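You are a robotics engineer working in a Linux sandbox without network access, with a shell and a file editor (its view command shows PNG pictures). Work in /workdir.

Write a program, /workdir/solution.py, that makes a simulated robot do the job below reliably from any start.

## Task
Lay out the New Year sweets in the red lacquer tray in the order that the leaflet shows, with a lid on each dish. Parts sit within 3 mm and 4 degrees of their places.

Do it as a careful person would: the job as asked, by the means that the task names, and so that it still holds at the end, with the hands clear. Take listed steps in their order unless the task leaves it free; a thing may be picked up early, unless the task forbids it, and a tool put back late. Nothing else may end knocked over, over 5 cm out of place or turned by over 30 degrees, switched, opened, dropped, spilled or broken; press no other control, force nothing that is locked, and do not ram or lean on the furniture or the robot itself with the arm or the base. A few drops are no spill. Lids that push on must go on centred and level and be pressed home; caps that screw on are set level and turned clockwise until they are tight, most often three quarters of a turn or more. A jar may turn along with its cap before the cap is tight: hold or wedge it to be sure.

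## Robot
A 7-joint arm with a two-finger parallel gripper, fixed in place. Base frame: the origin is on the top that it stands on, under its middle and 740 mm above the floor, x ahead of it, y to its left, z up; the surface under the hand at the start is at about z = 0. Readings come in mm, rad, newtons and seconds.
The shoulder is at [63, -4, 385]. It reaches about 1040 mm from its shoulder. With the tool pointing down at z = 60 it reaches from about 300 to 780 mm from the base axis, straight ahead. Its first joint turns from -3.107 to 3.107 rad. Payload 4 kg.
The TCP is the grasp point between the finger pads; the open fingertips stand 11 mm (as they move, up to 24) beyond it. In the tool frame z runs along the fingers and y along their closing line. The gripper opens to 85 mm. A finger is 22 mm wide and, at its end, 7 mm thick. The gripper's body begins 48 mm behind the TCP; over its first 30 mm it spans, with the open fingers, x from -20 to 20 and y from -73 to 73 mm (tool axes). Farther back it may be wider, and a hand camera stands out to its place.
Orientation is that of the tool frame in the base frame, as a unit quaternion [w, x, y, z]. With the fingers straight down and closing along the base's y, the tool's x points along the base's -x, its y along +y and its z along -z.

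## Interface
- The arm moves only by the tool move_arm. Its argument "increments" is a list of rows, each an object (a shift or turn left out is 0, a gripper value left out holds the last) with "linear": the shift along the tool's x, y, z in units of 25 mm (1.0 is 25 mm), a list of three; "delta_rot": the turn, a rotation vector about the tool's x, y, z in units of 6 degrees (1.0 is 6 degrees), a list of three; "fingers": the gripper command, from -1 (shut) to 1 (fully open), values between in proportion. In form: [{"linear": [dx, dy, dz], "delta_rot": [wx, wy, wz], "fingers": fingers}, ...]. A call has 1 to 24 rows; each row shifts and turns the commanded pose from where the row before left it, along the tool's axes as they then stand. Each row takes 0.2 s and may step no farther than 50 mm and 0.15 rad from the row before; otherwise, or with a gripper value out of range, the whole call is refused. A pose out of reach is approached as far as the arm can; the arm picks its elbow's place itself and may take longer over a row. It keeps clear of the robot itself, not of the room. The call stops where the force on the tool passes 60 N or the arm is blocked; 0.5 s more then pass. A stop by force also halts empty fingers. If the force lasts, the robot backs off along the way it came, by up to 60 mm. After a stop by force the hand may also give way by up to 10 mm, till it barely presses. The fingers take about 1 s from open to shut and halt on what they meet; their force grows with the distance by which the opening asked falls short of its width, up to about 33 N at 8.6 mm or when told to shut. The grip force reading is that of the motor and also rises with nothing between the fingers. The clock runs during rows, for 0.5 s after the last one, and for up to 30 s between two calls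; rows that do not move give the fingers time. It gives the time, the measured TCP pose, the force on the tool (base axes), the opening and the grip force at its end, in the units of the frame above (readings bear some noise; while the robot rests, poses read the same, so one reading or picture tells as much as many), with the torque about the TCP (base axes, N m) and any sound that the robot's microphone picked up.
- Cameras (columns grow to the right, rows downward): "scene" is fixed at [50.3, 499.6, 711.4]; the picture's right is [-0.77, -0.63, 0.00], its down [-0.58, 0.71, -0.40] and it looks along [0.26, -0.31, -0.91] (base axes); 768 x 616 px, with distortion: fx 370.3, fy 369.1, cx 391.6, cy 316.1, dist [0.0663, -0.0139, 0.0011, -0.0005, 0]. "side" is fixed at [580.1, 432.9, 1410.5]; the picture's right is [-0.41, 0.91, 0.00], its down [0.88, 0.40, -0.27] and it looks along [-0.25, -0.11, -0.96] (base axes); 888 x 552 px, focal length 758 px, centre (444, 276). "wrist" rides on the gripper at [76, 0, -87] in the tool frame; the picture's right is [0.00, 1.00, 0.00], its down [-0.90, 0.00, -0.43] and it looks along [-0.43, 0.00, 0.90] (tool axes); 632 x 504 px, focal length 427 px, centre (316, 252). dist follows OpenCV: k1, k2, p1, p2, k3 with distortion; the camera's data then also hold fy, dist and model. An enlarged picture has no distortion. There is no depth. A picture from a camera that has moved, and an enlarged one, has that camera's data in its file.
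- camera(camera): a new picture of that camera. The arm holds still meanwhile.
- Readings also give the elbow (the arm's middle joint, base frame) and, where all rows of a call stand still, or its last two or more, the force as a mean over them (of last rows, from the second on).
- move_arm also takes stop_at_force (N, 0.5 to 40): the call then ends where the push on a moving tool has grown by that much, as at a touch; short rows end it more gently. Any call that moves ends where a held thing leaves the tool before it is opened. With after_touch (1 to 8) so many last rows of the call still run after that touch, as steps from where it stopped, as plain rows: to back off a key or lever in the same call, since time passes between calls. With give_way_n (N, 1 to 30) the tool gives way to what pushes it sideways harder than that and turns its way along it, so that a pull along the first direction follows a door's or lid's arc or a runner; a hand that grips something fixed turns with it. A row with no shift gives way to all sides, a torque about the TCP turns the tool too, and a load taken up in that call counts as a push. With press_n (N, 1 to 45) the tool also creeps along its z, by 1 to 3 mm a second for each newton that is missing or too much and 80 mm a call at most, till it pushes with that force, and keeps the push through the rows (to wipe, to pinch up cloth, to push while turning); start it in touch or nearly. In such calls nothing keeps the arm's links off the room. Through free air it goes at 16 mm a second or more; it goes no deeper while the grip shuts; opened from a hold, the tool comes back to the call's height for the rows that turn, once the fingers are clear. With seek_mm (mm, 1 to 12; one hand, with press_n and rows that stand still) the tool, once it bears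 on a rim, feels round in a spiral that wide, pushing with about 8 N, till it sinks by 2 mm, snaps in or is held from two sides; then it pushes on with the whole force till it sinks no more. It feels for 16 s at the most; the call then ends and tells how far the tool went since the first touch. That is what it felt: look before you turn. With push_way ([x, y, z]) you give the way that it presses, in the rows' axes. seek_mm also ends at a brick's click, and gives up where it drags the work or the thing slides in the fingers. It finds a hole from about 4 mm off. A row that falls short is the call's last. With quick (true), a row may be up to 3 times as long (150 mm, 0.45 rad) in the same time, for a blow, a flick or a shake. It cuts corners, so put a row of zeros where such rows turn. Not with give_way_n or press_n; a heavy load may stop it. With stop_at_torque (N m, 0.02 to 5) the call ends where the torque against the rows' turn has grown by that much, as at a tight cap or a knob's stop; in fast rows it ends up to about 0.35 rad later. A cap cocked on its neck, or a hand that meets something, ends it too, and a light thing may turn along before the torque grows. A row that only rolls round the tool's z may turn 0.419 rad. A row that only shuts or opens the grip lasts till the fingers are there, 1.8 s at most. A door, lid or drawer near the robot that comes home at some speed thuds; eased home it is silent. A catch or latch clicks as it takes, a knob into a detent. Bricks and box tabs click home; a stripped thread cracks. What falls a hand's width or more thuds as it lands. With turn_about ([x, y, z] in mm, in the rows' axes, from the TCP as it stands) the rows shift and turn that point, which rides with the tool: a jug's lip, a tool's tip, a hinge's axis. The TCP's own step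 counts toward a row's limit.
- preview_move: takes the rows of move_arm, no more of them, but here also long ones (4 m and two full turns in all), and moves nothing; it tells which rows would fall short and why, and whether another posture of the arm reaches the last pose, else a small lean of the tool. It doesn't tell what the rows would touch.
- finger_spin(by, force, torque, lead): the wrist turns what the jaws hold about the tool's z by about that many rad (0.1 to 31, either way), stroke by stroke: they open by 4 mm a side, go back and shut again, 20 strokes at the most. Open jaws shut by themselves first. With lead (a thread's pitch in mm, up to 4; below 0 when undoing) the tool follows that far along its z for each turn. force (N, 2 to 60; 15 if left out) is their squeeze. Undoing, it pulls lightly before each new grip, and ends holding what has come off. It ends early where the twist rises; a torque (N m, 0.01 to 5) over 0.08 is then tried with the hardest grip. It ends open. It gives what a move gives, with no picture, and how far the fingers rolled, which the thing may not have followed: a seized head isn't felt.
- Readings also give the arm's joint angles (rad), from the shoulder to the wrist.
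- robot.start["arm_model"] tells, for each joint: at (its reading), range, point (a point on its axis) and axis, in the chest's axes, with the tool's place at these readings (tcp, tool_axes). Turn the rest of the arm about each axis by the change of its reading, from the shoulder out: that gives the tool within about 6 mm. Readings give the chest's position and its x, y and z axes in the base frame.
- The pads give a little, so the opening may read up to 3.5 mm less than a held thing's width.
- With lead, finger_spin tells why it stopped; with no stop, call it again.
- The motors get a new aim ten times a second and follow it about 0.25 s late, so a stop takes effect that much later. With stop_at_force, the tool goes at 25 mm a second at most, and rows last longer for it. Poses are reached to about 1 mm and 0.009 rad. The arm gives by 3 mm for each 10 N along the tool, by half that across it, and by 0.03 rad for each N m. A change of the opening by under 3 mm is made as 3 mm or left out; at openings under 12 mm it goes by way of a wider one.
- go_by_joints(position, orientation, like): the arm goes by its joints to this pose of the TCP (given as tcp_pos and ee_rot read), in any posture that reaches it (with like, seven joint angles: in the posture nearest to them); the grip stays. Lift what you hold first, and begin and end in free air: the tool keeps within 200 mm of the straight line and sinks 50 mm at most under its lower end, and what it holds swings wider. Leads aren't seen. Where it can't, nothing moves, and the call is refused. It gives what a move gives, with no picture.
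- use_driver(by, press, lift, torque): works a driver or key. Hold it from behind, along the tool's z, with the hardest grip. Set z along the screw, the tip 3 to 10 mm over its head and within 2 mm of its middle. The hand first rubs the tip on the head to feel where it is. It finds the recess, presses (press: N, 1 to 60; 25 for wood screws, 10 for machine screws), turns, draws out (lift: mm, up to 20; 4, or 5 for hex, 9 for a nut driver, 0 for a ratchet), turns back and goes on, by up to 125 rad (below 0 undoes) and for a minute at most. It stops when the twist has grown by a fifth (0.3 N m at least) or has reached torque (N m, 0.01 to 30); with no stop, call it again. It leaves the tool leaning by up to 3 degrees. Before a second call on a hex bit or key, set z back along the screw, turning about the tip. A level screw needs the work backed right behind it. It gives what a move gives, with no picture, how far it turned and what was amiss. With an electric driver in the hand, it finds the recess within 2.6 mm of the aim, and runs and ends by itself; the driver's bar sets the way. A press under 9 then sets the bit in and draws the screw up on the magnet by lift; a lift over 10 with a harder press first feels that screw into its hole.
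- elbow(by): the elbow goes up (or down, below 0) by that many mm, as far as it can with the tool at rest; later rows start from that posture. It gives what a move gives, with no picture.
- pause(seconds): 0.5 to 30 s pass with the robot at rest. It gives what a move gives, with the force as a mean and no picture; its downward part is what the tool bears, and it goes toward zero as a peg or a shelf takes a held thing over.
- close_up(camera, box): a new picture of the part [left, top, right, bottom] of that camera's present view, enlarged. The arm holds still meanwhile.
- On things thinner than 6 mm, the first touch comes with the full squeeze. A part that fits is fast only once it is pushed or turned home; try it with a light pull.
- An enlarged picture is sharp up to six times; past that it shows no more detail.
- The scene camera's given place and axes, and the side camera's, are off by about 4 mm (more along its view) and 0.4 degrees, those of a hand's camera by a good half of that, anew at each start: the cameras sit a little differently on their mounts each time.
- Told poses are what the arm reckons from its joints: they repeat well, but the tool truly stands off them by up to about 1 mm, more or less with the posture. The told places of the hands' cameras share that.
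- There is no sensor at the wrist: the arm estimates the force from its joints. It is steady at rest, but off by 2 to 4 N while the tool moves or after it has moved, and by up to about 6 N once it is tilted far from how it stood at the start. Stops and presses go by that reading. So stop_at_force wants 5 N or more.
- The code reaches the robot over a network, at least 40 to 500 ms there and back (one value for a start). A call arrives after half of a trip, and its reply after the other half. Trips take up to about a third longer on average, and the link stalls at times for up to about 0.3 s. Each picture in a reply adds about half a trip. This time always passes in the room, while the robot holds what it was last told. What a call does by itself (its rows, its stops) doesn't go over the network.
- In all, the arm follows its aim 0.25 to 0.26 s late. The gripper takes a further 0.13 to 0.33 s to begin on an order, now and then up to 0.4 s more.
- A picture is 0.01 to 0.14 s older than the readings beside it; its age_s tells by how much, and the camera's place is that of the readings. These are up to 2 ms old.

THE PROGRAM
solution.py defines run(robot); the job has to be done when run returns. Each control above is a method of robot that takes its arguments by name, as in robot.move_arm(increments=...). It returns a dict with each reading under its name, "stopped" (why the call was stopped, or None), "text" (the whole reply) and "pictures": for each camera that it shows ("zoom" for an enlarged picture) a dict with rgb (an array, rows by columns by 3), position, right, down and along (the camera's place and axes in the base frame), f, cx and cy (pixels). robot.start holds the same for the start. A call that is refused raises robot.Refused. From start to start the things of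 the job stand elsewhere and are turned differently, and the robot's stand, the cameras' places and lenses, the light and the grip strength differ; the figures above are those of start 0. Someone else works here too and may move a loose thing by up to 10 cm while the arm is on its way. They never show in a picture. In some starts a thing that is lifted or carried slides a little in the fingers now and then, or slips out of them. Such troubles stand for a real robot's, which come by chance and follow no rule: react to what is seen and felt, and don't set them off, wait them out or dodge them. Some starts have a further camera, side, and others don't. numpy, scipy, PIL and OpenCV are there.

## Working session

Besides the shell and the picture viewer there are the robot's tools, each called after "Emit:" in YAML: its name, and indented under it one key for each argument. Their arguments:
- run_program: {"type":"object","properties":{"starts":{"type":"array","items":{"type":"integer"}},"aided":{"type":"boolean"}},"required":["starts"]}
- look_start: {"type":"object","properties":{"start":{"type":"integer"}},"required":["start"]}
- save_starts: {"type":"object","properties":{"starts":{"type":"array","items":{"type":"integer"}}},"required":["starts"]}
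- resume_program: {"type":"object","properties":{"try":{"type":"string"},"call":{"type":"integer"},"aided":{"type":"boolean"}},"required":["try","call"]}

Start 0 reads:
t: 0.0
tcp_pos: [342.6, 288.5, 325.4]
ee_rot: [0.0, 0.001, 1.0, 0.0]
contact_force: [0.0, 0.0, 0.0]
ft_torque: [0.0, 0.0, 0.0]
width: 85.1
finger_force: 0.0
joint angles: [0.67, 0.316, -0.161, 1.758, 0.056, 1.072, 2.29]
elbow: [165.0, 75.8, 785.0]
chest position: [-0.1, -0.1, 384.8]
chest axes: [[1.0, -0.0004, 0.0], [0.0004, 1.0, 0.0], [0.0, 0.0, 1.0]]
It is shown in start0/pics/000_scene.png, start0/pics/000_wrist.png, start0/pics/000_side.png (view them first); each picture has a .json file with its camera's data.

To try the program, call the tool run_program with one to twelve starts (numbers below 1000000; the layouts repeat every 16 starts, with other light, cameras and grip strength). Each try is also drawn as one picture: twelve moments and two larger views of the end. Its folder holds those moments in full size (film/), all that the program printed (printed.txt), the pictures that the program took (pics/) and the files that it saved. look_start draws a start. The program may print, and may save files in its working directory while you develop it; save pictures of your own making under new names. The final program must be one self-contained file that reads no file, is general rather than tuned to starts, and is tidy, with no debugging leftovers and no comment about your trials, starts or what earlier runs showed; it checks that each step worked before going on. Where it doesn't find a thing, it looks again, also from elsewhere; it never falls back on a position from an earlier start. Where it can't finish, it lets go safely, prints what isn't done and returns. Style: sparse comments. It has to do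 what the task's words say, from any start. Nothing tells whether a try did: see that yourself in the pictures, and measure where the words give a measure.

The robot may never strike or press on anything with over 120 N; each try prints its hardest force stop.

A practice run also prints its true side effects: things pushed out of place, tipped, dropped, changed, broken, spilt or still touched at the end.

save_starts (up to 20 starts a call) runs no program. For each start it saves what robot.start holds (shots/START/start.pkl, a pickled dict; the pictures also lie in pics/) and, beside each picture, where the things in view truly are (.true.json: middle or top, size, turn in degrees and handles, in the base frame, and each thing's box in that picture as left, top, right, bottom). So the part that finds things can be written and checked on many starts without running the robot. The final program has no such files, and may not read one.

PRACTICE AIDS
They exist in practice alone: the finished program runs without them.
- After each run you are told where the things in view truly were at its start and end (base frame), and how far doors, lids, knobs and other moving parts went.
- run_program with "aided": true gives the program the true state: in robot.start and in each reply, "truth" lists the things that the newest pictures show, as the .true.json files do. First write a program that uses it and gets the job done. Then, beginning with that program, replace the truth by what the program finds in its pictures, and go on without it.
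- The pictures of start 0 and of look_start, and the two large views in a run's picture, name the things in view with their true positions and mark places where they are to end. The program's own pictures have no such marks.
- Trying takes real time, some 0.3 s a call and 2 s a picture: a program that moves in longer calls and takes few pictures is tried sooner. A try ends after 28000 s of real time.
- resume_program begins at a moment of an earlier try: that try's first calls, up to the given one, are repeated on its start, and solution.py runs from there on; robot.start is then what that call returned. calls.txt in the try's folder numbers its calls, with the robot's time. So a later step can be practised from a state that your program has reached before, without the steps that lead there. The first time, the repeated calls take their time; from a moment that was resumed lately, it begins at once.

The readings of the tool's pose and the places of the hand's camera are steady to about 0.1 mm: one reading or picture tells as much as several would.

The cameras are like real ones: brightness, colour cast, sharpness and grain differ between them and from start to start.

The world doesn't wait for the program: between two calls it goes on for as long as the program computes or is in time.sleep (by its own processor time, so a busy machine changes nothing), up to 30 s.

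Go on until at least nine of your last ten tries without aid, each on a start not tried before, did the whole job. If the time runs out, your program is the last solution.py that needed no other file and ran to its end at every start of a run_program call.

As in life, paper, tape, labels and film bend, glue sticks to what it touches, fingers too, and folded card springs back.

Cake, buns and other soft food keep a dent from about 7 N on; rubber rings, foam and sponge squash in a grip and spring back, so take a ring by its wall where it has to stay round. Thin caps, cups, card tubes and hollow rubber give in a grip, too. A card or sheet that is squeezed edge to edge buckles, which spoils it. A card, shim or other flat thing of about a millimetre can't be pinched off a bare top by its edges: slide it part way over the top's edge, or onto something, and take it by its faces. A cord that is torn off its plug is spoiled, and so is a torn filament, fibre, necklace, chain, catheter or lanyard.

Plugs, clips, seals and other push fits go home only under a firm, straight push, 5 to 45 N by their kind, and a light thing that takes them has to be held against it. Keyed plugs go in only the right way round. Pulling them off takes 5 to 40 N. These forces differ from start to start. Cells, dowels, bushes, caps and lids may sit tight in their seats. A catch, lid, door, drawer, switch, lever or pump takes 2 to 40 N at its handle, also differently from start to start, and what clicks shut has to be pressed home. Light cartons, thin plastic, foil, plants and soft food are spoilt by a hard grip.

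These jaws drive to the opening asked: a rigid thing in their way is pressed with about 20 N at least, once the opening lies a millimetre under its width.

```bash
cd /workdir; ls -laR . | head -50; cat start0/pics/*.json; nproc; free -g; python3 -c "import cv2, scipy, numpy, sys; print(cv2.__version__, scipy.__version__, numpy.__version__, sys.version)"
```

```text
.:
total 16
drwxr-xr-x  4 agent agent 4096 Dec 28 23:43 .
drwxr-xr-x 22 root  root  4096 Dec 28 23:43 ..
drwxr-xr-x  2 agent agent 4096 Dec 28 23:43 pics
drwxr-xr-x  3 agent agent 4096 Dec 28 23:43 start0

./pics:
total 8
drwxr-xr-x 2 agent agent 4096 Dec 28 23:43 .
drwxr-xr-x 4 agent agent 4096 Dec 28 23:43 ..

./start0:
total 12
drwxr-xr-x 3 agent agent 4096 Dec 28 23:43 .
drwxr-xr-x 4 agent agent 4096 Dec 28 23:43 ..
drwxr-xr-x 2 agent agent 4096 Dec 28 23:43 pics

./start0/pics:
total 1924
drwxr-xr-x 2 agent agent   4096 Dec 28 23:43 .
drwxr-xr-x 3 agent agent   4096 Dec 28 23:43 ..
-rw-r--r-- 1 agent agent    273 Jan  1  1970 000_scene.json
-rw-r--r-- 1 agent agent 755090 Jan  1  1970 000_scene.png
-rw-r--r-- 1 agent agent    196 Jan  1  1970 000_side.json
-rw-r--r-- 1 agent agent 736958 Jan  1  1970 000_side.png
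-rw-r--r-- 1 agent agent    192 Jan  1  1970 000_wrist.json
-rw-r--r-- 1 agent agent 452872 Jan  1  1970 000_wrist.png
{"position": [50.3, 499.6, 711.4], "right": [-0.7741, -0.6331, 0.0], "down": [-0.579, 0.7079, -0.4045], "along": [0.2561, -0.3131, -0.9145], "f": 370.3, "cx": 391.6, "cy": 316.1, "fy": 369.1, "dist": [0.0663, -0.0139, 0.0011, -0.0005, 0], "model": "radial", "age_s": 0.091}{"position": [580.1, 432.9, 1410.5], "right": [-0.4142, 0.9102, 0.0], "down": [0.8753, 0.3983, -0.2743], "along": [-0.2497, -0.1136, -0.9616], "f": 758.3, "cx": 444.0, "cy": 276.0, "age_s": 0.085}{"position": [266.9, 289.0, 412.2], "right": [0.0004, 1.0, 0.0005], "down": [0.9023, -0.0006, 0.4311], "along": [0.4311, 0.0002, -0.9023], "f": 426.6, "cx": 316.0, "cy": 252.0, "age_s": 0.108}2
               total        used        free      shared  buff/cache   available
Mem:               3           0           3           0           0           3
Swap:              0           0           0
4.12.0 1.16.1 2.3.5 3.13.15 (main, Aug  5 2026, 12:25:43) [GCC 15.3.0]
```

View /workdir/start0/pics/000_scene.png

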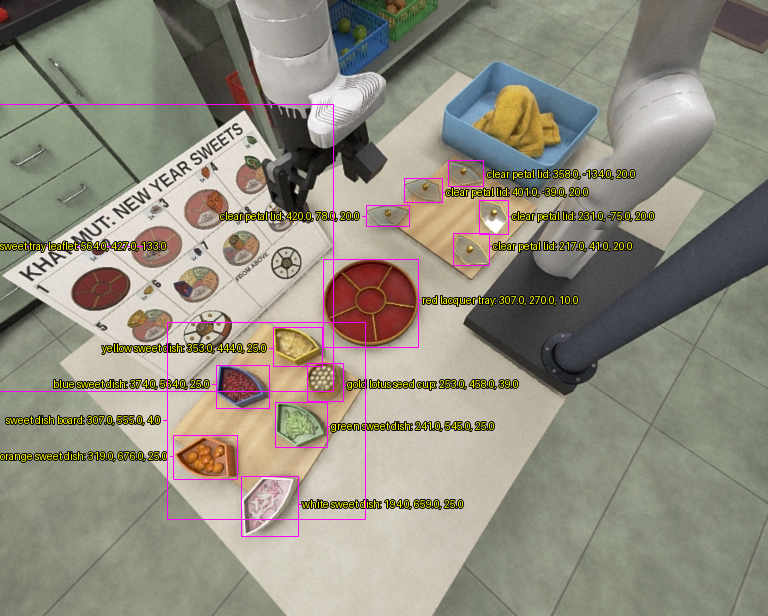

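View /workdir/start0/pics/000_wrist.png

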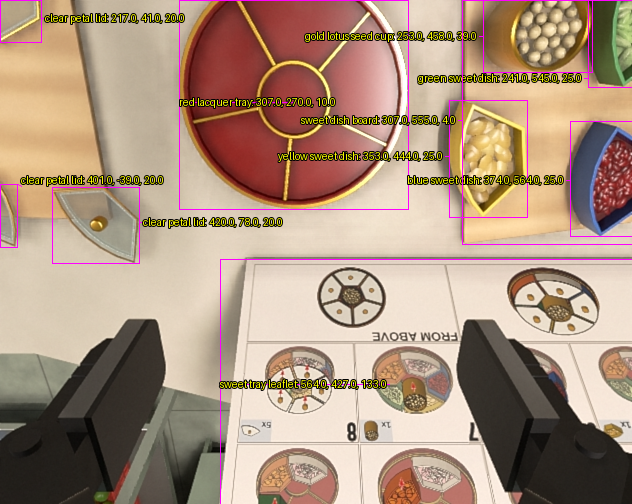

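View /workdir/start0/pics/000_side.png

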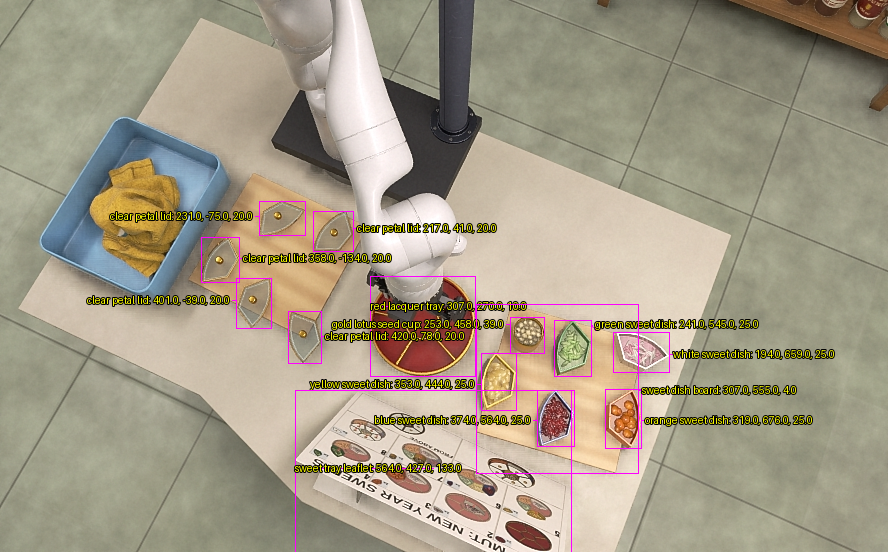

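Emit:
save_starts:
  starts: [0,1,2,3,4,5,6,7,8,9,10,11,12,13,14,15]

```text
shots/0: start.pkl, pics/000_scene.true.json, pics/000_wrist.true.json, pics/000_side.true.json
shots/1: start.pkl, pics/000_scene.true.json, pics/000_wrist.true.json, pics/000_side.true.json
shots/2: start.pkl, pics/000_scene.true.json, pics/000_wrist.true.json, pics/000_side.true.json
shots/3: start.pkl, pics/000_scene.true.json, pics/000_wrist.true.json, pics/000_side.true.json
shots/4: start.pkl, pics/000_scene.true.json, pics/000_wrist.true.json, pics/000_side.true.json
shots/5: start.pkl, pics/000_scene.true.json, pics/000_wrist.true.json, pics/000_side.true.json
shots/6: start.pkl, pics/000_scene.true.json, pics/000_wrist.true.json, pics/000_side.true.json
shots/7: start.pkl, pics/000_scene.true.json, pics/000_wrist.true.json, pics/000_side.true.json
shots/8: start.pkl, pics/000_scene.true.json, pics/000_wrist.true.json, pics/000_side.true.json
shots/9: start.pkl, pics/000_scene.true.json, pics/000_wrist.true.json, pics/000_side.true.json
shots/10: start.pkl, pics/000_scene.true.json, pics/000_wrist.true.json, pics/000_side.true.json
shots/11: start.pkl, pics/000_scene.true.json, pics/000_wrist.true.json, pics/000_side.true.json
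shots/12: start.pkl, pics/000_scene.true.json, pics/000_wrist.true.json, pics/000_side.true.json
shots/13: start.pkl, pics/000_scene.true.json, pics/000_wrist.true.json, pics/000_side.true.json
shots/14: start.pkl, pics/000_scene.true.json, pics/000_wrist.true.json, pics/000_side.true.json
shots/15: start.pkl, pics/000_scene.true.json, pics/000_wrist.true.json, pics/000_side.true.json
```

```bash
cd /workdir; ls -R shots/0; cat shots/0/pics/000_scene.true.json; echo; python3 -c "
import pickle
d=pickle.load(open('shots/0/start.pkl','rb'))
for k,v in d.items():
    if k=='pictures':
        for c,p in v.items(): print(c,{a:(b if a!='rgb' else b.shape) for a,b in p.items()})
    else: print(k,v)
"
```

```text
shots/0:
pics
start.pkl

shots/0/pics:
000_scene.json
000_scene.png
000_scene.true.json
000_side.json
000_side.png
000_side.true.json
000_wrist.json
000_wrist.png
000_wrist.true.json
{"time_s": 0.0, "things": [{"name": "red lacquer tray", "centre": [307.0, 270.0, 10.0], "size": [198.0, 198.0, 20.0], "yaw": -97.0, "tilt": 0, "foot_top_z": [0.0, 20.0], "box": [323, 259, 418, 347]}, {"name": "white sweet dish", "centre": [194.0, 659.0, 25.0], "size": [57.0, 103.0, 34.0], "yaw": 179.0, "tilt": 0, "foot_top_z": [8.0, 42.0], "box": [241, 476, 298, 536]}, {"name": "clear petal lid", "centre": [420.0, 78.0, 20.0], "size": [57.0, 103.0, 23.0], "yaw": -50.0, "tilt": 0, "foot_top_z": [8.0, 31.0], "box": [366, 205, 409, 226]}, {"name": "orange sweet dish", "centre": [319.0, 676.0, 25.0], "size": [57.0, 103.0, 34.0], "yaw": 109.0, "tilt": 0, "foot_top_z": [8.0, 42.0], "box": [173, 435, 237, 479]}, {"name": "clear petal lid", "centre": [401.0, -39.0, 20.0], "size": [57.0, 103.0, 23.0], "yaw": 99.0, "tilt": 0, "foot_top_z": [8.0, 31.0], "box": [404, 178, 442, 202]}, {"name": "green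 sweet dish", "centre": [241.0, 545.0, 25.0], "size": [57.0, 103.0, 34.0], "yaw": -82.0, "tilt": 0, "foot_top_z": [8.0, 42.0], "box": [275, 402, 327, 447]}, {"name": "clear petal lid", "centre": [358.0, -134.0, 20.0], "size": [57.0, 103.0, 23.0], "yaw": -92.0, "tilt": 0, "foot_top_z": [8.0, 31.0], "box": [448, 160, 483, 186]}, {"name": "yellow sweet dish", "centre": [353.0, 444.0, 25.0], "size": [57.0, 103.0, 34.0], "yaw": -76.0, "tilt": 0, "foot_top_z": [8.0, 42.0], "box": [273, 327, 322, 366]}, {"name": "clear petal lid", "centre": [217.0, 41.0, 20.0], "size": [57.0, 103.0, 23.0], "yaw": -102.0, "tilt": 0, "foot_top_z": [8.0, 31.0], "box": [453, 233, 489, 265]}, {"name": "blue sweet dish", "centre": [374.0, 564.0, 25.0], "size": [57.0, 103.0, 34.0], "yaw": -82.0, "tilt": 0, "foot_top_z": [8.0, 42.0], "box": [216, 365, 269, 408]}, {"name": "clear petal lid", "centre": [231.0, -75.0, 20.0], "size": [57.0, 103.0, 23.0], "yaw": 55.0, "tilt": 0, "foot_top_z": [8.0, 31.0], "box": [479, 200, 508, 234]}, {"name": "gold lotus seed cup", "centre": [253.0, 458.0, 39.0], "size": [56.0, 56.0, 62.0], "yaw": -82.0, "tilt": 0, "foot_top_z": [8.0, 70.0], "box": [307, 363, 343, 401]}, {"name": "sweet tray leaflet", "centre": [564.0, 427.0, 133.0], "size": [420.0, 193.0, 265.0], "yaw": -90.0, "tilt": 0, "foot_top_z": [0.0, 265.0], "box": [-1, 104, 333, 391]}, {"name": "sweet dish board", "centre": [307.0, 555.0, 4.0], "size": [260.0, 250.0, 8.0], "yaw": -82.0, "tilt": 0, "foot_top_z": [0.0, 8.0], "box": [167, 322, 365, 519]}]}
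stopped None
text t: 0.0
tcp_pos: [342.6, 288.5, 325.4]
ee_rot: [0.0, 0.001, 1.0, 0.0]
contact_force: [0.0, 0.0, 0.0]
ft_torque: [0.0, 0.0, 0.0]
width: 85.1
finger_force: 0.0
joint angles: [0.67, 0.316, -0.161, 1.758, 0.056, 1.072, 2.29]
elbow: [165.0, 75.8, 785.0]
chest position: [-0.1, -0.1, 384.8]
chest axes: [[1.0, -0.0004, 0.0], [0.0004, 1.0, 0.0], [0.0, 0.0, 1.0]]
t 0.0
tcp_pos [342.6, 288.5, 325.4]
ee_rot [0.0, 0.001, 1.0, 0.0]
contact_force [0.0, 0.0, 0.0]
ft_torque [0.0, 0.0, 0.0]
width 85.1
finger_force 0.0
joint angles [0.67, 0.316, -0.161, 1.758, 0.056, 1.072, 2.29]
elbow [165.0, 75.8, 785.0]
chest position [-0.1, -0.1, 384.8]
chest axes [[1.0, -0.0004, 0.0], [0.0004, 1.0, 0.0], [0.0, 0.0, 1.0]]
scene {'position': array([ 50.3, 499.6, 711.4]), 'right': array([-0.7741, -0.6331,  0.    ]), 'down': array([-0.579 ,  0.7079, -0.4045]), 'along': array([ 0.2561, -0.3131, -0.9145]), 'f': 370.3, 'cx': 391.6, 'cy': 316.1, 'fy': 369.1, 'dist': array([ 0.0663, -0.0139,  0.0011, -0.0005,  0.    ]), 'model': 'radial', 'age_s': 0.091, 'rgb': (616, 768, 3)}
wrist {'position': array([266.9, 289. , 412.2]), 'right': array([4.e-04, 1.e+00, 5.e-04]), 'down': array([ 9.023e-01, -6.000e-04,  4.311e-01]), 'along': array([ 4.311e-01,  2.000e-04, -9.023e-01]), 'f': 426.6, 'cx': 316.0, 'cy': 252.0, 'age_s': 0.108, 'rgb': (504, 632, 3)}
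side {'position': array([ 580.1,  432.9, 1410.5]), 'right': array([-0.4142,  0.9102,  0.    ]), 'down': array([ 0.8753,  0.3983, -0.2743]), 'along': array([-0.2497, -0.1136, -0.9616]), 'f': 758.3, 'cx': 444.0, 'cy': 276.0, 'age_s': 0.085, 'rgb': (552, 888, 3)}
arm_model {'at': [0.67056, 0.31643, -0.16074, 1.75842, 0.05655, 1.07093, 2.29022], 'range': [[-3.05433, 3.05433], [-2.19911, 2.19911], [-3.05433, 3.05433], [0.03491, 2.53073], [-3.05433, 3.05433], [-2.04204, 2.04204], [-3.05433, 3.05433]], 'point': [[60.0, 0.0, -128.3], [63.3, -4.2, 0.0], [118.6, 31.5, 200.0], [165.2, 76.5, 400.2], [281.2, 218.3, 300.7], [342.4, 288.3, 250.0], [342.3, 288.5, 82.5]], 'axis': [[0.0, 0.0, 1.0], [-0.6214, 0.7835, 0.0], [-0.2438, -0.1933, -0.9504], [-0.7325, 0.6789, 0.0498], [-0.579, -0.6598, 0.4789], [-0.7516, 0.6596, 0.0001], [-0.0002, -0.0005, 1.0]], 'slides': [False, False, False, False, False, False, False], 'tcp': [342.4, 288.6, -59.5], 'tool_axes': [[-1.0, 0.0009, -0.0002], [0.0009, 1.0, 0.0005], [0.0002, 0.0005, -1.0]]}
```

```bash
cd /workdir; mkdir -p dev; python3 -c "
import cv2, numpy as np
for k in range(4):
    ims=[cv2.imread(f'shots/{s}/pics/000_scene.png') for s in range(4*k,4*k+4)]
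    print([i.shape for i in ims])
    ims=[cv2.resize(i,(768,616)) for i in ims]
    cv2.imwrite(f'dev/m{k}.png',np.vstack([np.hstack(ims[:2]),np.hstack(ims[2:])]))
"
```

```text
[(616, 768, 3), (616, 768, 3), (616, 768, 3), (616, 768, 3)]
[(616, 768, 3), (616, 768, 3), (616, 768, 3), (616, 768, 3)]
[(616, 768, 3), (616, 768, 3), (616, 768, 3), (616, 768, 3)]
[(616, 768, 3), (616, 768, 3), (616, 768, 3), (616, 768, 3)]
```

View /workdir/dev/m0.png

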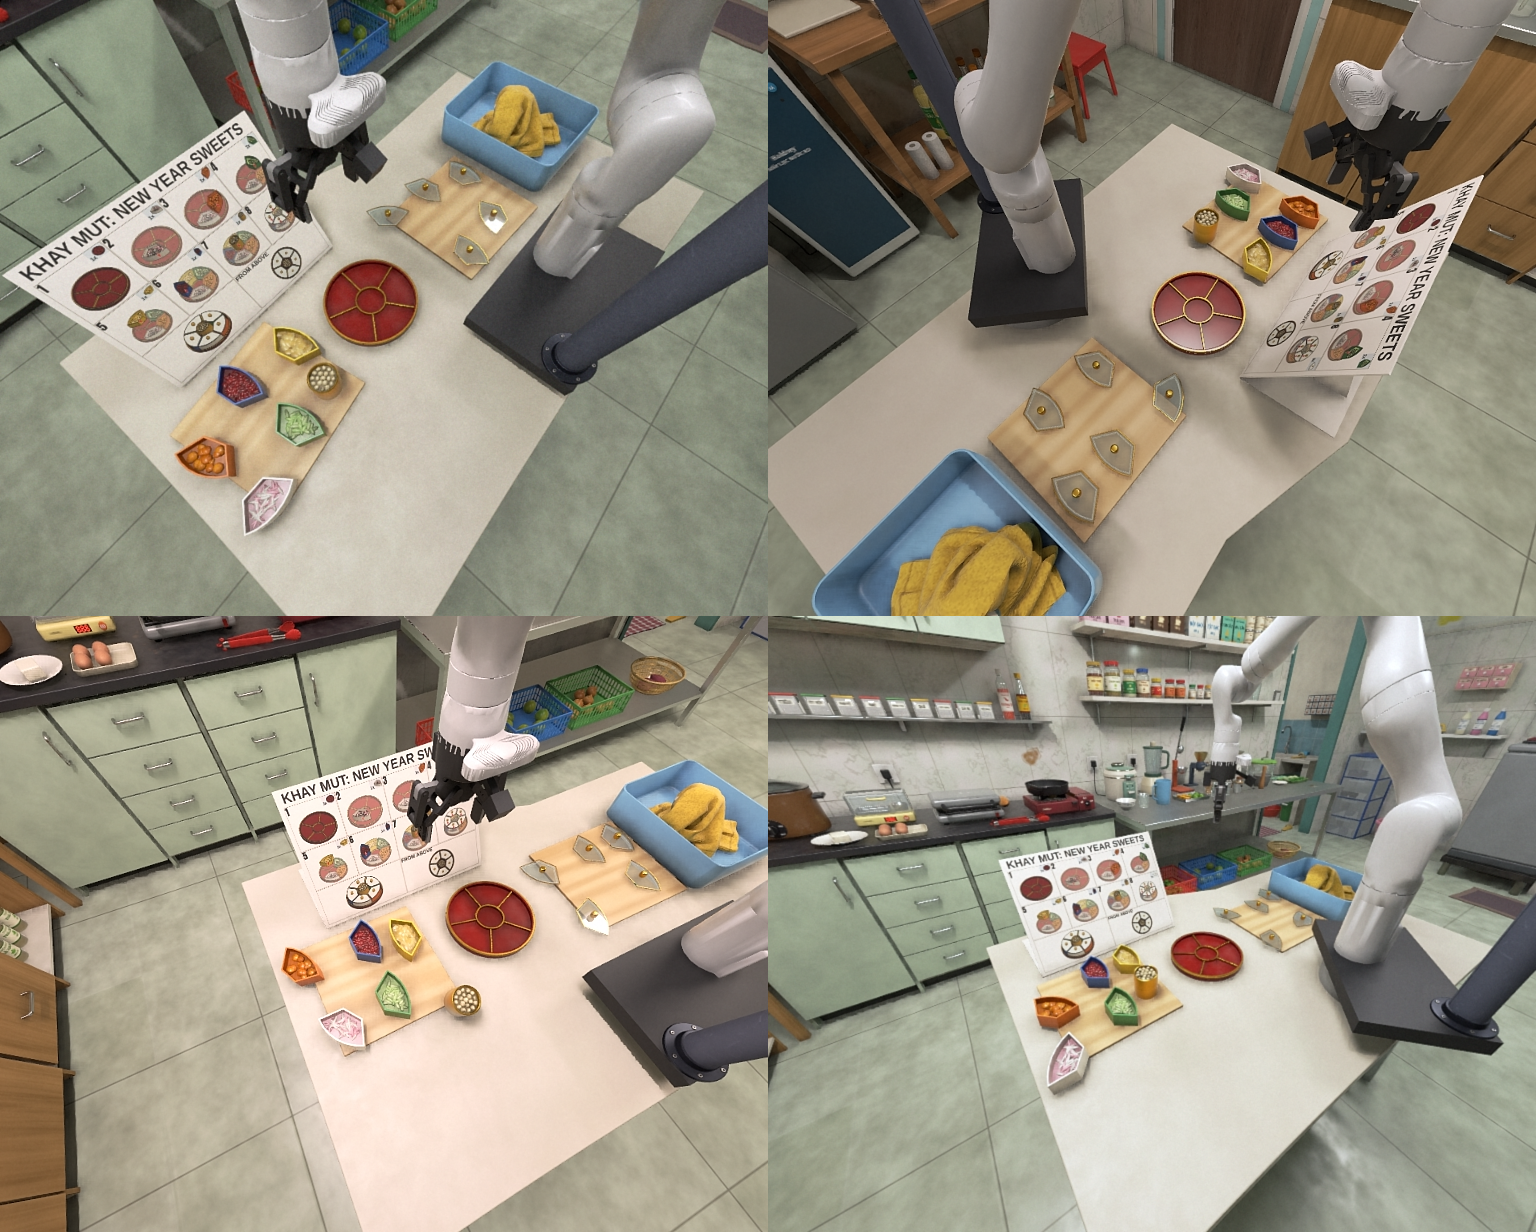

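View /workdir/dev/m1.png

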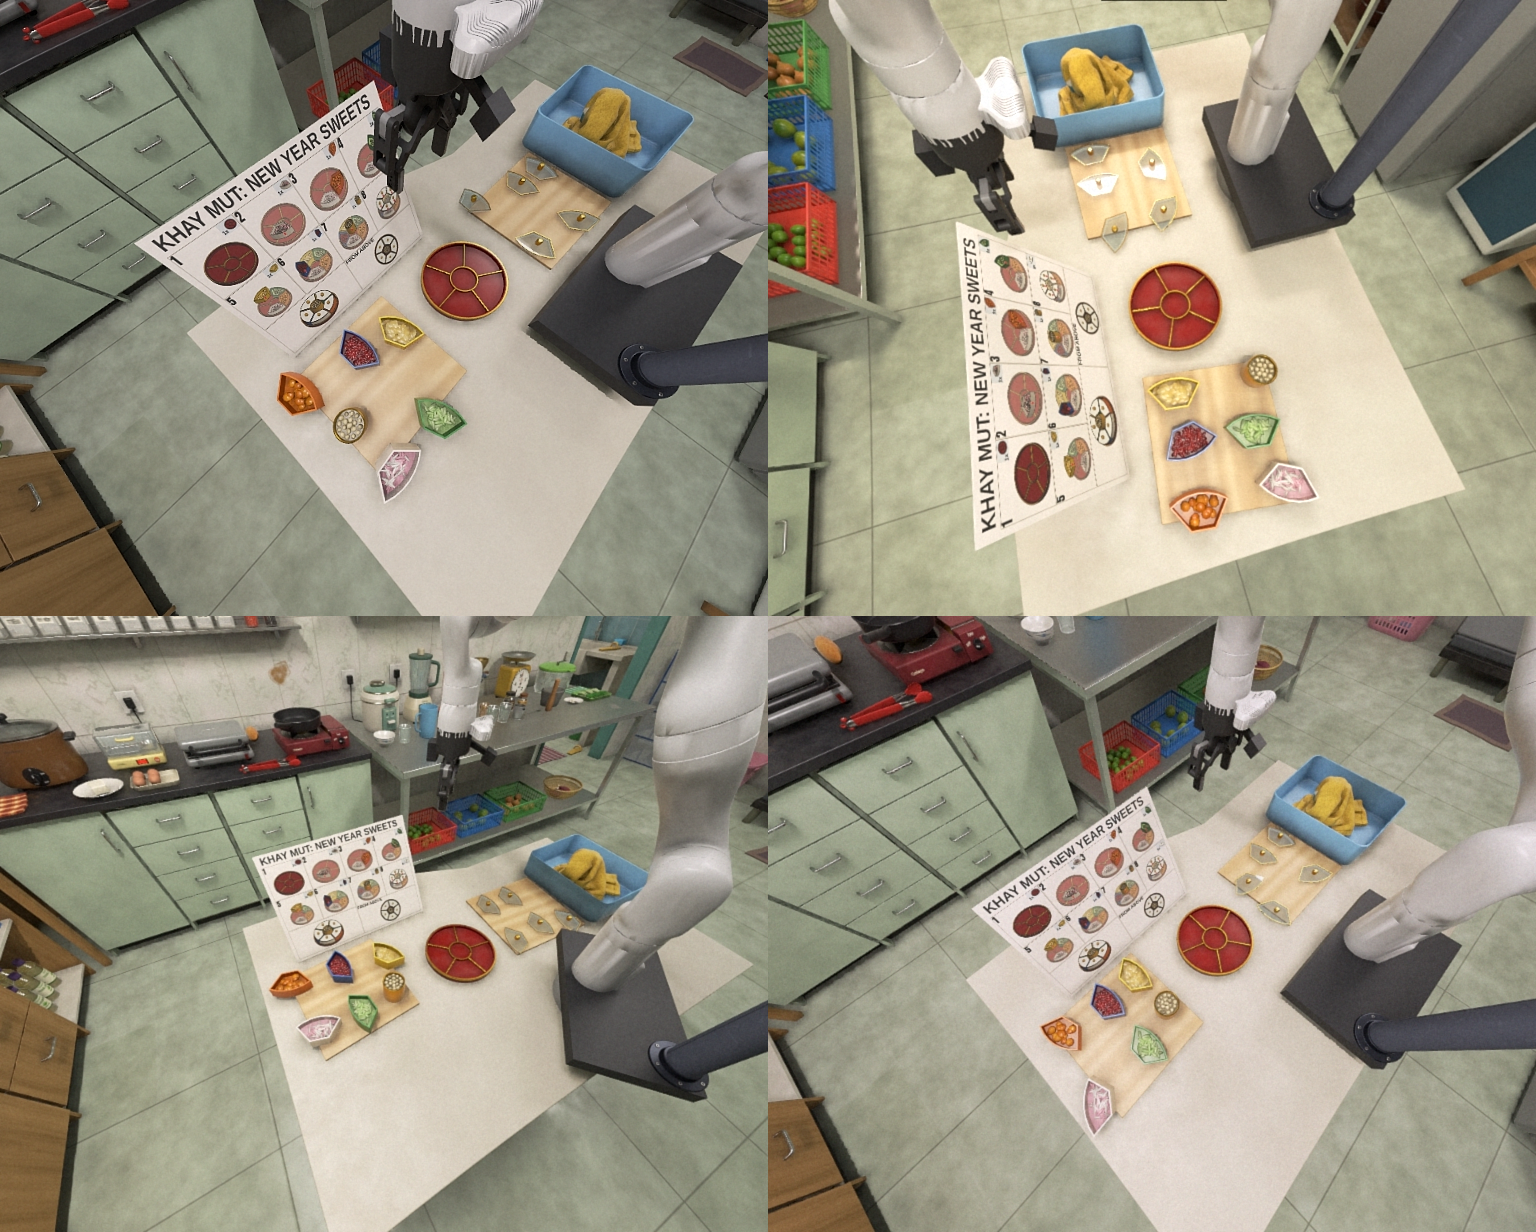

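View /workdir/dev/m2.png

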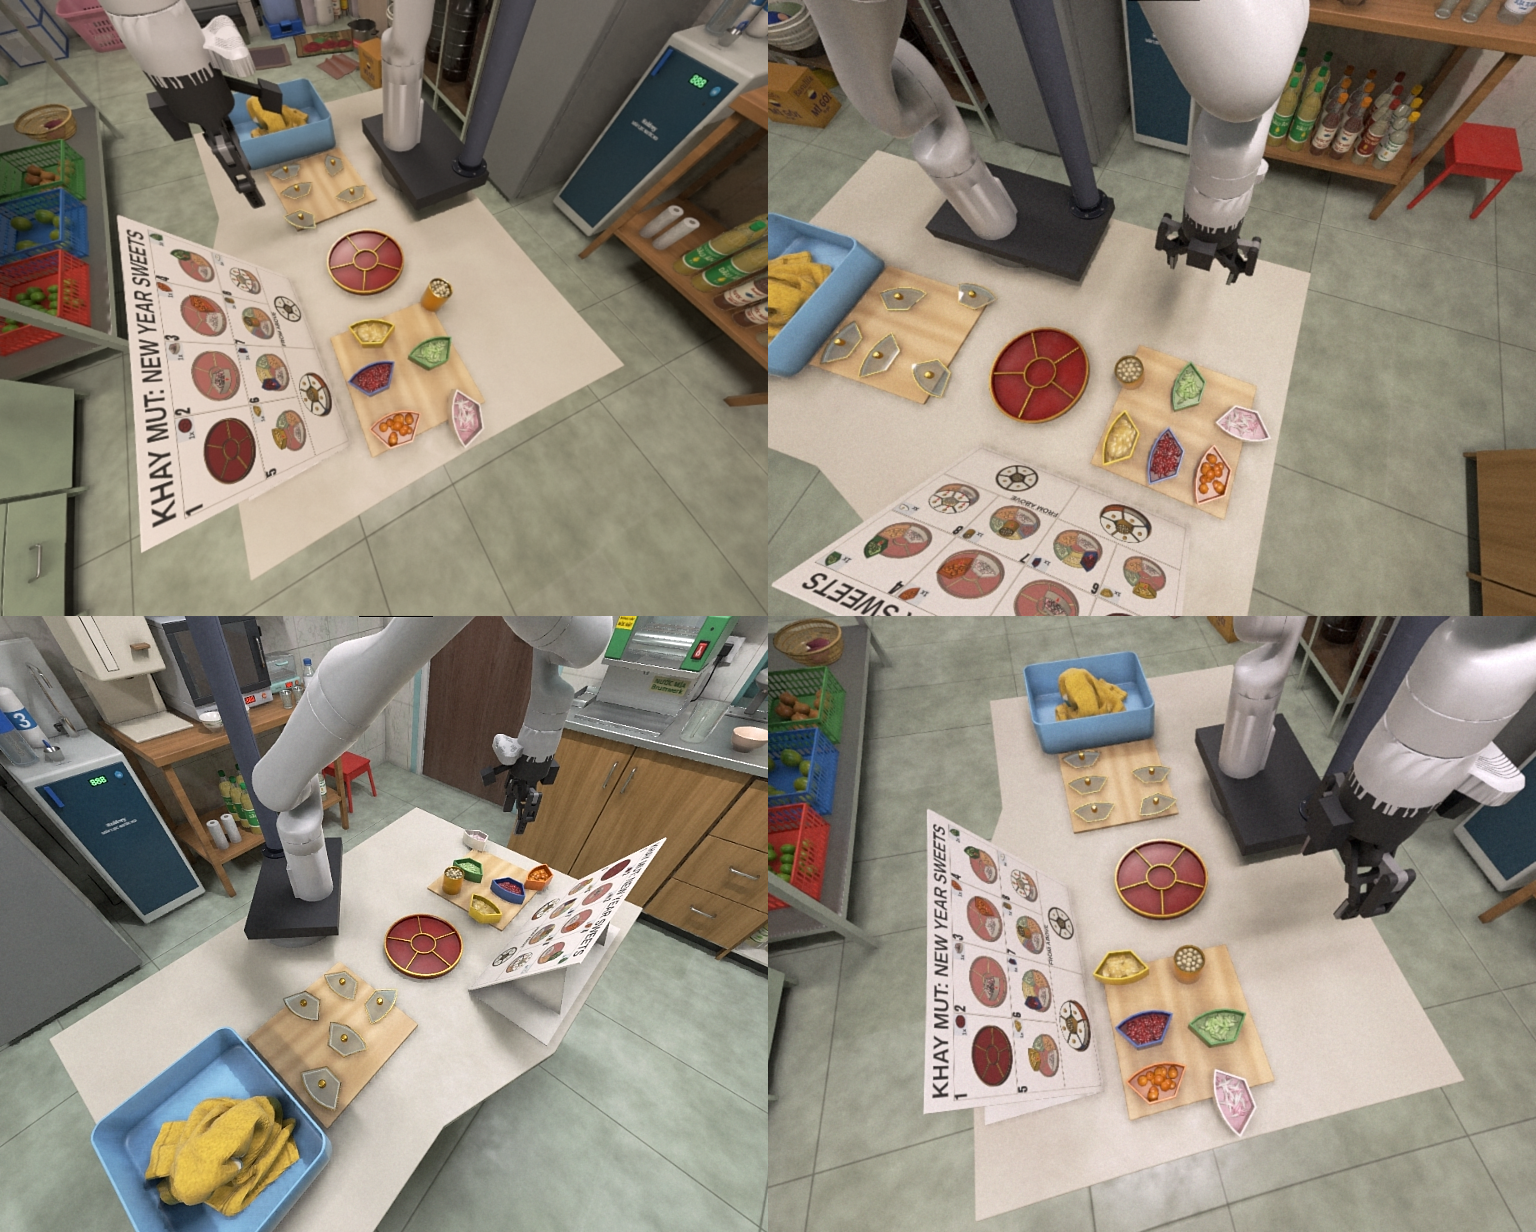

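View /workdir/dev/m3.png

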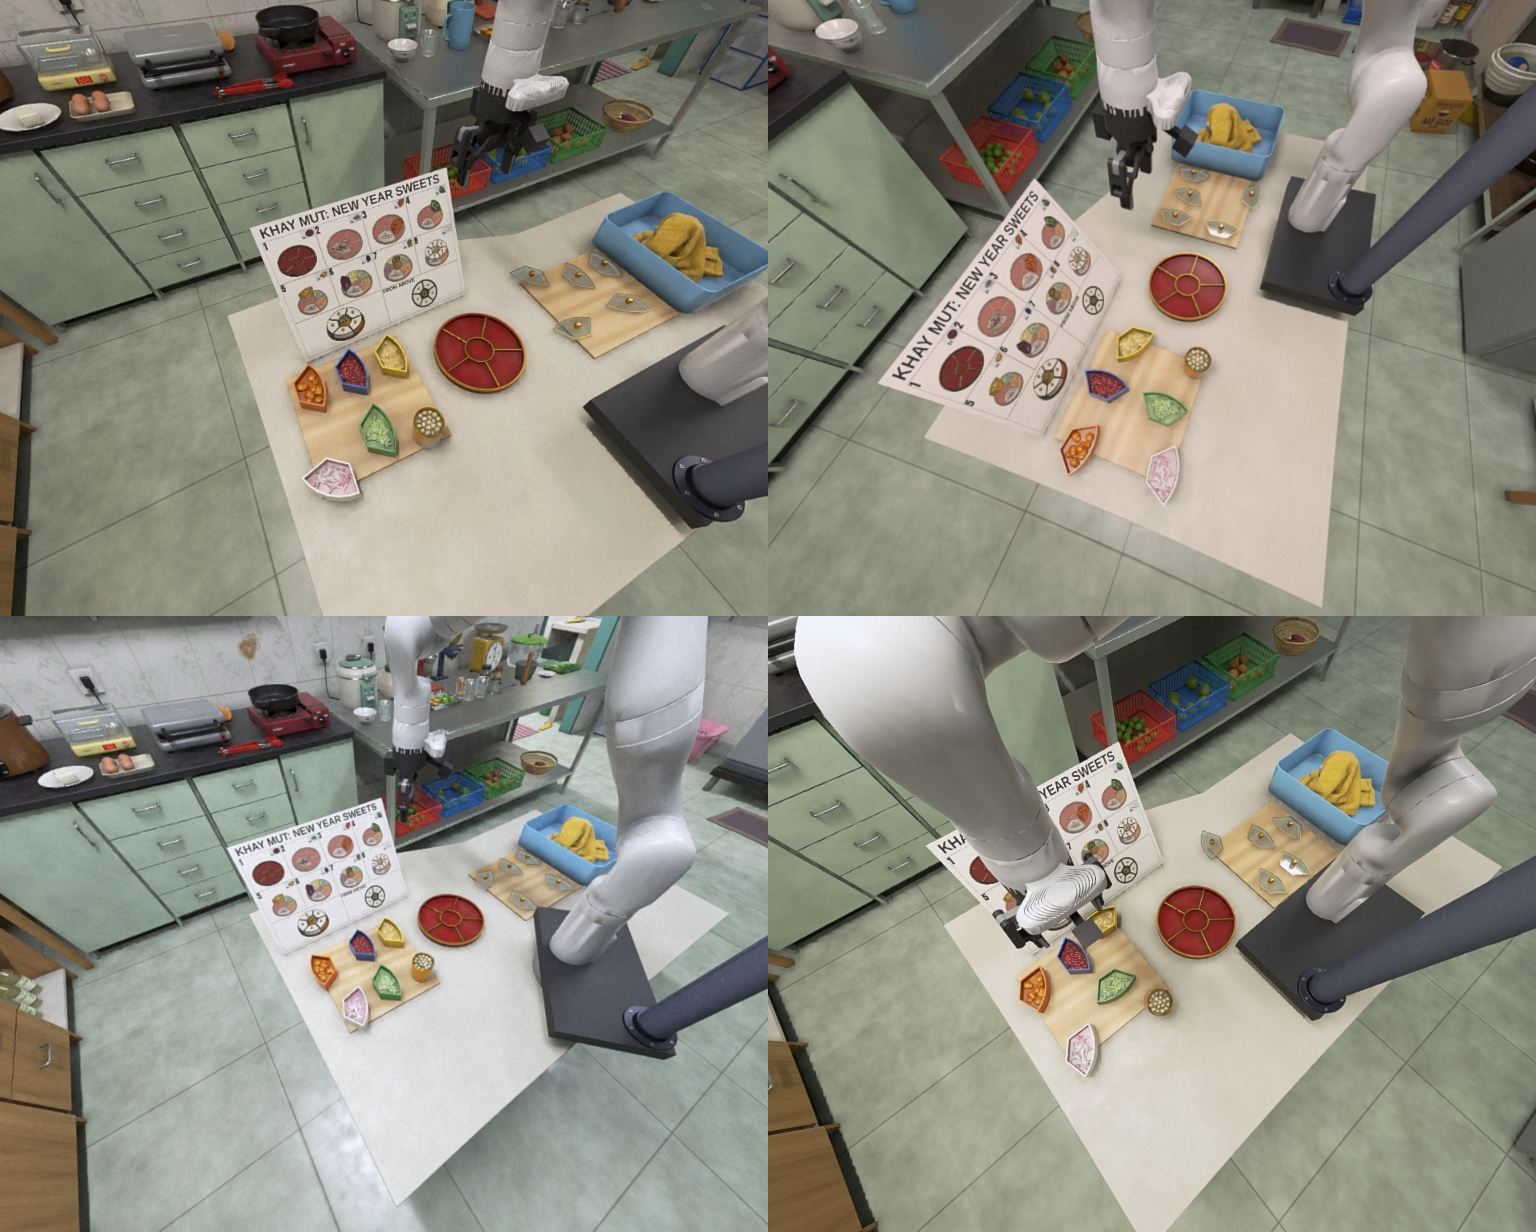

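```bash
cd /workdir; python3 -c "
import json,pickle,glob
for s in range(16):
    T={}
    d=pickle.load(open(f'shots/{s}/start.pkl','rb'))
    t=json.load(open(f'shots/{s}/pics/000_scene.true.json'))['things']
    print(s,d['tcp_pos'],d['ee_rot'],d['chest position'],d['chest axes'][0], d['pictures']['wrist']['f'], d['pictures']['wrist']['rgb'].shape, 'dist' in d['pictures']['wrist'])
    print('   ',' | '.join(f\"{x['name'].split()[0] if 'sweet'!=x['name'].split()[0] else x['name'].split()[-1]} {x['centre'][0]:.0f},{x['centre'][1]:.0f},{x['centre'][2]:.0f} {x['yaw']:.0f}\" for x in t))
"
```

```text
0 [342.6, 288.5, 325.4] [0.0, 0.001, 1.0, 0.0] [-0.1, -0.1, 384.8] [1.0, -0.0004, 0.0] 426.6 (504, 632, 3) False
    red 307,270,10 -97 | white 194,659,25 179 | clear 420,78,20 -50 | orange 319,676,25 109 | clear 401,-39,20 99 | green 241,545,25 -82 | clear 358,-134,20 -92 | yellow 353,444,25 -76 | clear 217,41,20 -102 | blue 374,564,25 -82 | clear 231,-75,20 55 | gold 253,458,39 -82 | leaflet 564,427,133 -90 | board 307,555,4 -82
1 [526.8, -133.2, 317.2] [0.0, 0.0, 1.0, 0.0] [-0.2, 0.3, 384.8] [1.0, 0.0, 0.0] 426.6 (504, 632, 3) False
    red 345,-116,10 -38 | white 534,255,25 -136 | clear 258,-293,19 -10 | orange 640,122,25 -141 | clear 151,-376,20 -138 | green 487,170,25 -141 | clear 86,-435,20 -138 | yellow 498,-7,25 -6 | clear 126,-218,20 -138 | blue 572,66,25 -141 | clear 25,-292,20 36 | gold 397,93,39 -27 | leaflet 614,-181,133 -133 | board 530,118,4 -141
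2 [383.6, 385.7, 301.9] [0.0, 0.002, 1.0, 0.0] [-0.1, 0.0, 384.9] [1.0, -0.0004, 0.0] 426.6 (504, 632, 3) False
    red 331,265,10 -85 | white 239,658,25 125 | clear 386,79,17 118 | orange 397,693,23 -66 | clear 389,-62,20 -90 | green 255,550,25 -90 | clear 389,-150,20 -90 | yellow 363,466,25 91 | clear 231,61,20 -107 | blue 389,550,25 -90 | clear 269,-116,20 -94 | gold 185,435,37 49 | leaflet 570,401,133 -90 | board 322,550,4 -90
3 [410.1, -381.3, 294.7] [0.0, 0.0, 1.0, 0.0] [0.1, 0.1, 384.9] [1.0, 0.0, 0.0] 426.6 (504, 632, 3) False
    red 396,-32,10 -150 | white 627,348,24 3 | clear 347,-255,20 -110 | orange 706,244,25 -90 | clear 238,-330,20 48 | green 569,209,25 -135 | clear 197,-418,20 -138 | yellow 602,52,25 -135 | clear 215,-136,20 -169 | blue 664,114,25 -135 | clear 107,-267,20 -12 | gold 530,134,39 -154 | dish 184,-272,4 -135
4 [410.2, 242.6, 270.9] [0.0, 0.001, 1.0, 0.0] [-0.2, 0.2, 384.8] [1.0, -0.0004, 0.0] 426.6 (504, 632, 3) False
    red 279,191,10 74 | white 136,577,24 -176 | clear 401,1,19 -104 | orange 359,616,24 -88 | clear 344,-122,20 -91 | green 134,462,24 -71 | clear 336,-194,20 -91 | yellow 300,390,25 -67 | clear 210,-1,20 100 | blue 335,480,25 -90 | clear 176,-123,20 -59 | gold 244,580,39 125 | leaflet 525,370,133 -90 | board 268,479,4 -90
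5 [523.3, 146.1, 280.1] [0.0, 0.0, 1.0, 0.0] [-0.0, 0.1, 384.7] [1.0, 0.0, 0.0] 426.6 (504, 632, 3) False
    red 300,276,10 -96 | white 204,653,25 64 | clear 382,69,20 151 | orange 366,654,25 -96 | clear 389,-62,20 -90 | green 231,557,25 -97 | clear 389,-150,20 -90 | yellow 354,454,25 -97 | clear 262,49,20 145 | blue 352,543,25 98 | clear 254,-82,20 -172 | gold 187,458,39 -143 | leaflet 560,363,133 -93 | dish 322,-62,4 -90
6 [481.9, -250.7, 348.1] [0.0, -0.001, 1.0, 0.0] [-0.0, -0.2, 384.7] [1.0, 0.0, 0.0] 426.6 (504, 632, 3) False
    red 358,-48,10 128 | white 638,282,25 -61 | clear 300,-257,20 -137 | orange 762,190,25 121 | clear 236,-318,20 -137 | green 558,208,25 51 | clear 61,-260,20 33 | yellow 553,37,25 -102 | clear 207,-138,20 28 | blue 662,111,25 -131 | clear 144,-220,20 -137 | gold 503,133,39 -131 | leaflet 711,-102,133 -134
7 [543.7, -5.3, 255.4] [0.001, 0.001, 1.0, 0.0] [-0.0, 0.0, 384.7] [1.0, -0.0004, 0.0] 426.6 (504, 632, 3) False
    red 315,192,10 -94 | white 250,641,23 55 | clear 358,-5,20 168 | orange 409,608,25 105 | clear 389,-112,20 -90 | green 255,500,25 -90 | clear 389,-200,20 -90 | yellow 389,412,25 -90 | clear 248,16,20 98 | blue 389,500,25 -90 | clear 243,-158,20 147 | gold 284,408,39 -94 | dish 322,-112,4 -90 | leaflet 561,342,133 -91
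8 [449.2, 210.6, 253.6] [0.001, 0.0, 1.0, 0.0] [-0.1, -0.1, 384.8] [1.0, -0.0004, 0.0] 426.6 (504, 632, 3) False
    red 287,264,10 -98 | white 262,693,24 -21 | clear 392,62,20 41 | orange 389,657,25 -100 | clear 369,-47,20 -86 | green 257,558,25 -92 | clear 375,-135,20 -86 | yellow 355,461,25 -113 | clear 229,32,20 -86 | blue 391,554,25 -92 | clear 235,-107,20 -13 | gold 183,442,37 -47 | leaflet 574,435,133 -90 | dish 302,-51,4 -86 | board 324,556,4 -92
9 [116.0, 468.5, 247.5] [0.001, 0.0, 1.0, 0.001] [-0.1, -0.0, 384.8] [1.0, -0.0004, 0.0] 426.6 (504, 632, 3) False
    red 319,207,10 -88 | white 286,622,25 3 | clear 393,7,20 -23 | orange 391,591,25 -91 | clear 389,-112,20 -90 | green 255,506,25 -91 | clear 389,-200,20 -90 | yellow 387,415,25 -91 | clear 207,-11,20 176 | blue 389,503,25 -91 | clear 263,-155,20 -161 | gold 266,387,39 -67 | board 322,505,4 -91
10 [535.6, 32.9, 262.2] [0.001, 0.001, 1.0, 0.0] [0.1, -0.2, 384.9] [1.0, 0.0, 0.0] 426.6 (504, 632, 3) False
    red 328,-127,10 -142 | white 552,287,22 -154 | clear 212,-289,20 -37 | orange 690,85,25 130 | clear 136,-367,20 51 | green 499,138,25 -135 | clear 98,-452,20 -135 | yellow 501,-30,25 36 | clear 128,-233,20 -135 | blue 593,43,25 -135 | clear 45,-281,20 -125 | gold 436,76,39 -135 | board 546,91,4 -135 | leaflet 633,-180,133 -135
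11 [149.5, 444.6, 329.4] [0.0, 0.001, 1.0, 0.0] [0.2, 0.1, 384.8] [1.0, -0.0004, 0.0] 426.6 (504, 632, 3) False
    red 284,190,10 60 | white 279,639,24 5 | clear 389,-24,20 -90 | orange 389,588,25 -90 | clear 389,-112,20 -90 | green 266,527,25 -93 | clear 389,-200,20 -90 | yellow 408,377,25 82 | clear 245,-14,20 105 | blue 389,500,25 -90 | clear 232,-110,20 -96 | gold 287,407,39 -173 | board 322,500,4 -90
12 [494.7, 225.7, 332.6] [0.0, 0.0, 1.0, 0.0] [-0.0, 0.1, 384.7] [1.0, -0.0004, 0.0] 426.6 (504, 632, 3) False
    red 326,281,10 80 | white 226,665,25 139 | clear 445,36,20 126 | orange 402,643,25 -93 | clear 389,-62,20 -90 | green 264,562,25 -93 | clear 389,-150,20 -90 | yellow 393,467,25 -93 | clear 274,52,20 -10 | blue 397,555,25 -93 | clear 272,-105,20 145 | gold 224,478,39 -37 | leaflet 575,420,133 -90
13 [403.3, 239.4, 306.1] [0.0, 0.0, 1.0, 0.0] [-0.1, 0.1, 384.7] [1.0, -0.0004, 0.0] 426.6 (504, 632, 3) False
    red 288,229,10 -107 | white 207,653,25 -174 | clear 389,26,20 -90 | orange 378,665,25 172 | clear 374,-65,20 72 | green 245,542,25 -91 | clear 389,-150,20 -90 | yellow 358,427,25 147 | clear 255,26,20 -90 | blue 379,539,25 -91 | clear 204,-122,20 -175 | gold 207,429,39 -14 | leaflet 558,463,133 -90 | dish 322,-62,4 -90 | board 312,540,4 -91
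14 [499.3, -215.0, 294.7] [0.001, 0.0, 1.0, -0.001] [-0.0, -0.0, 384.8] [1.0, 0.0, 0.0] 426.6 (504, 632, 3) False
    red 339,-119,10 -117 | white 539,219,25 -159 | clear 240,-315,20 172 | orange 649,134,25 39 | clear 161,-390,20 -135 | green 482,142,25 -138 | clear 98,-452,20 -135 | yellow 505,-17,25 -138 | clear 128,-233,20 -135 | blue 571,42,25 -138 | clear 10,-339,20 -124 | gold 399,85,39 -116 | leaflet 698,-118,133 -135 | board 527,92,4 -138
15 [274.8, 476.3, 307.4] [0.0, 0.0, 1.0, 0.001] [0.2, 0.0, 384.8] [1.0, -0.0004, 0.0] 426.6 (504, 632, 3) False
    red 238,218,10 -2 | white 171,603,25 -128 | clear 383,24,20 60 | orange 341,612,25 -123 | clear 310,-93,20 -96 | green 236,474,25 176 | clear 285,-184,20 90 | yellow 379,404,25 -3 | clear 194,-4,20 -91 | blue 348,505,25 -91 | clear 192,-92,20 -91 | gold 143,424,37 -170 | board 281,507,4 -91 | leaflet 525,370,133 -90
```

Emit:
look_start:
  start: 2

```text
t: 0.0
tcp_pos: [383.6, 385.7, 301.9]
ee_rot: [0.0, 0.002, 1.0, 0.0]
contact_force: [0.0, 0.0, 0.0]
ft_torque: [0.0, 0.0, 0.0]
width: 85.2
finger_force: 0.0
joint angles: [0.745, 0.559, -0.202, 1.456, 0.117, 1.14, 2.171]
elbow: [227.1, 146.1, 742.0]
chest position: [-0.1, 0.0, 384.9]
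chest axes: [[1.0, -0.0004, 0.0], [0.0004, 1.0, 0.0], [0.0, 0.0, 1.0]]
pictures: runs/002_start2/pics/000_scene.png, runs/002_start2/pics/000_wrist.png, runs/002_start2/pics/000_side.png
```

View /workdir/runs/002_start2/pics/000_wrist.png

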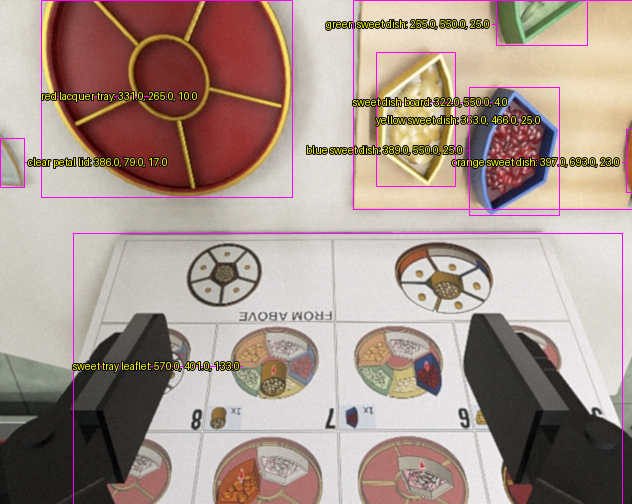

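```bash
cd /workdir; python3 -c "
import cv2, numpy as np
ims=[cv2.imread(f'shots/{s}/pics/000_wrist.png') for s in range(16)]
ims=[cv2.resize(i,(474,378),interpolation=cv2.INTER_AREA) for i in ims]
cv2.imwrite(f'dev/w.png',np.vstack([np.hstack(ims[4*k:4*k+4]) for k in range(4)]))
"
```

```text
(no output)
```

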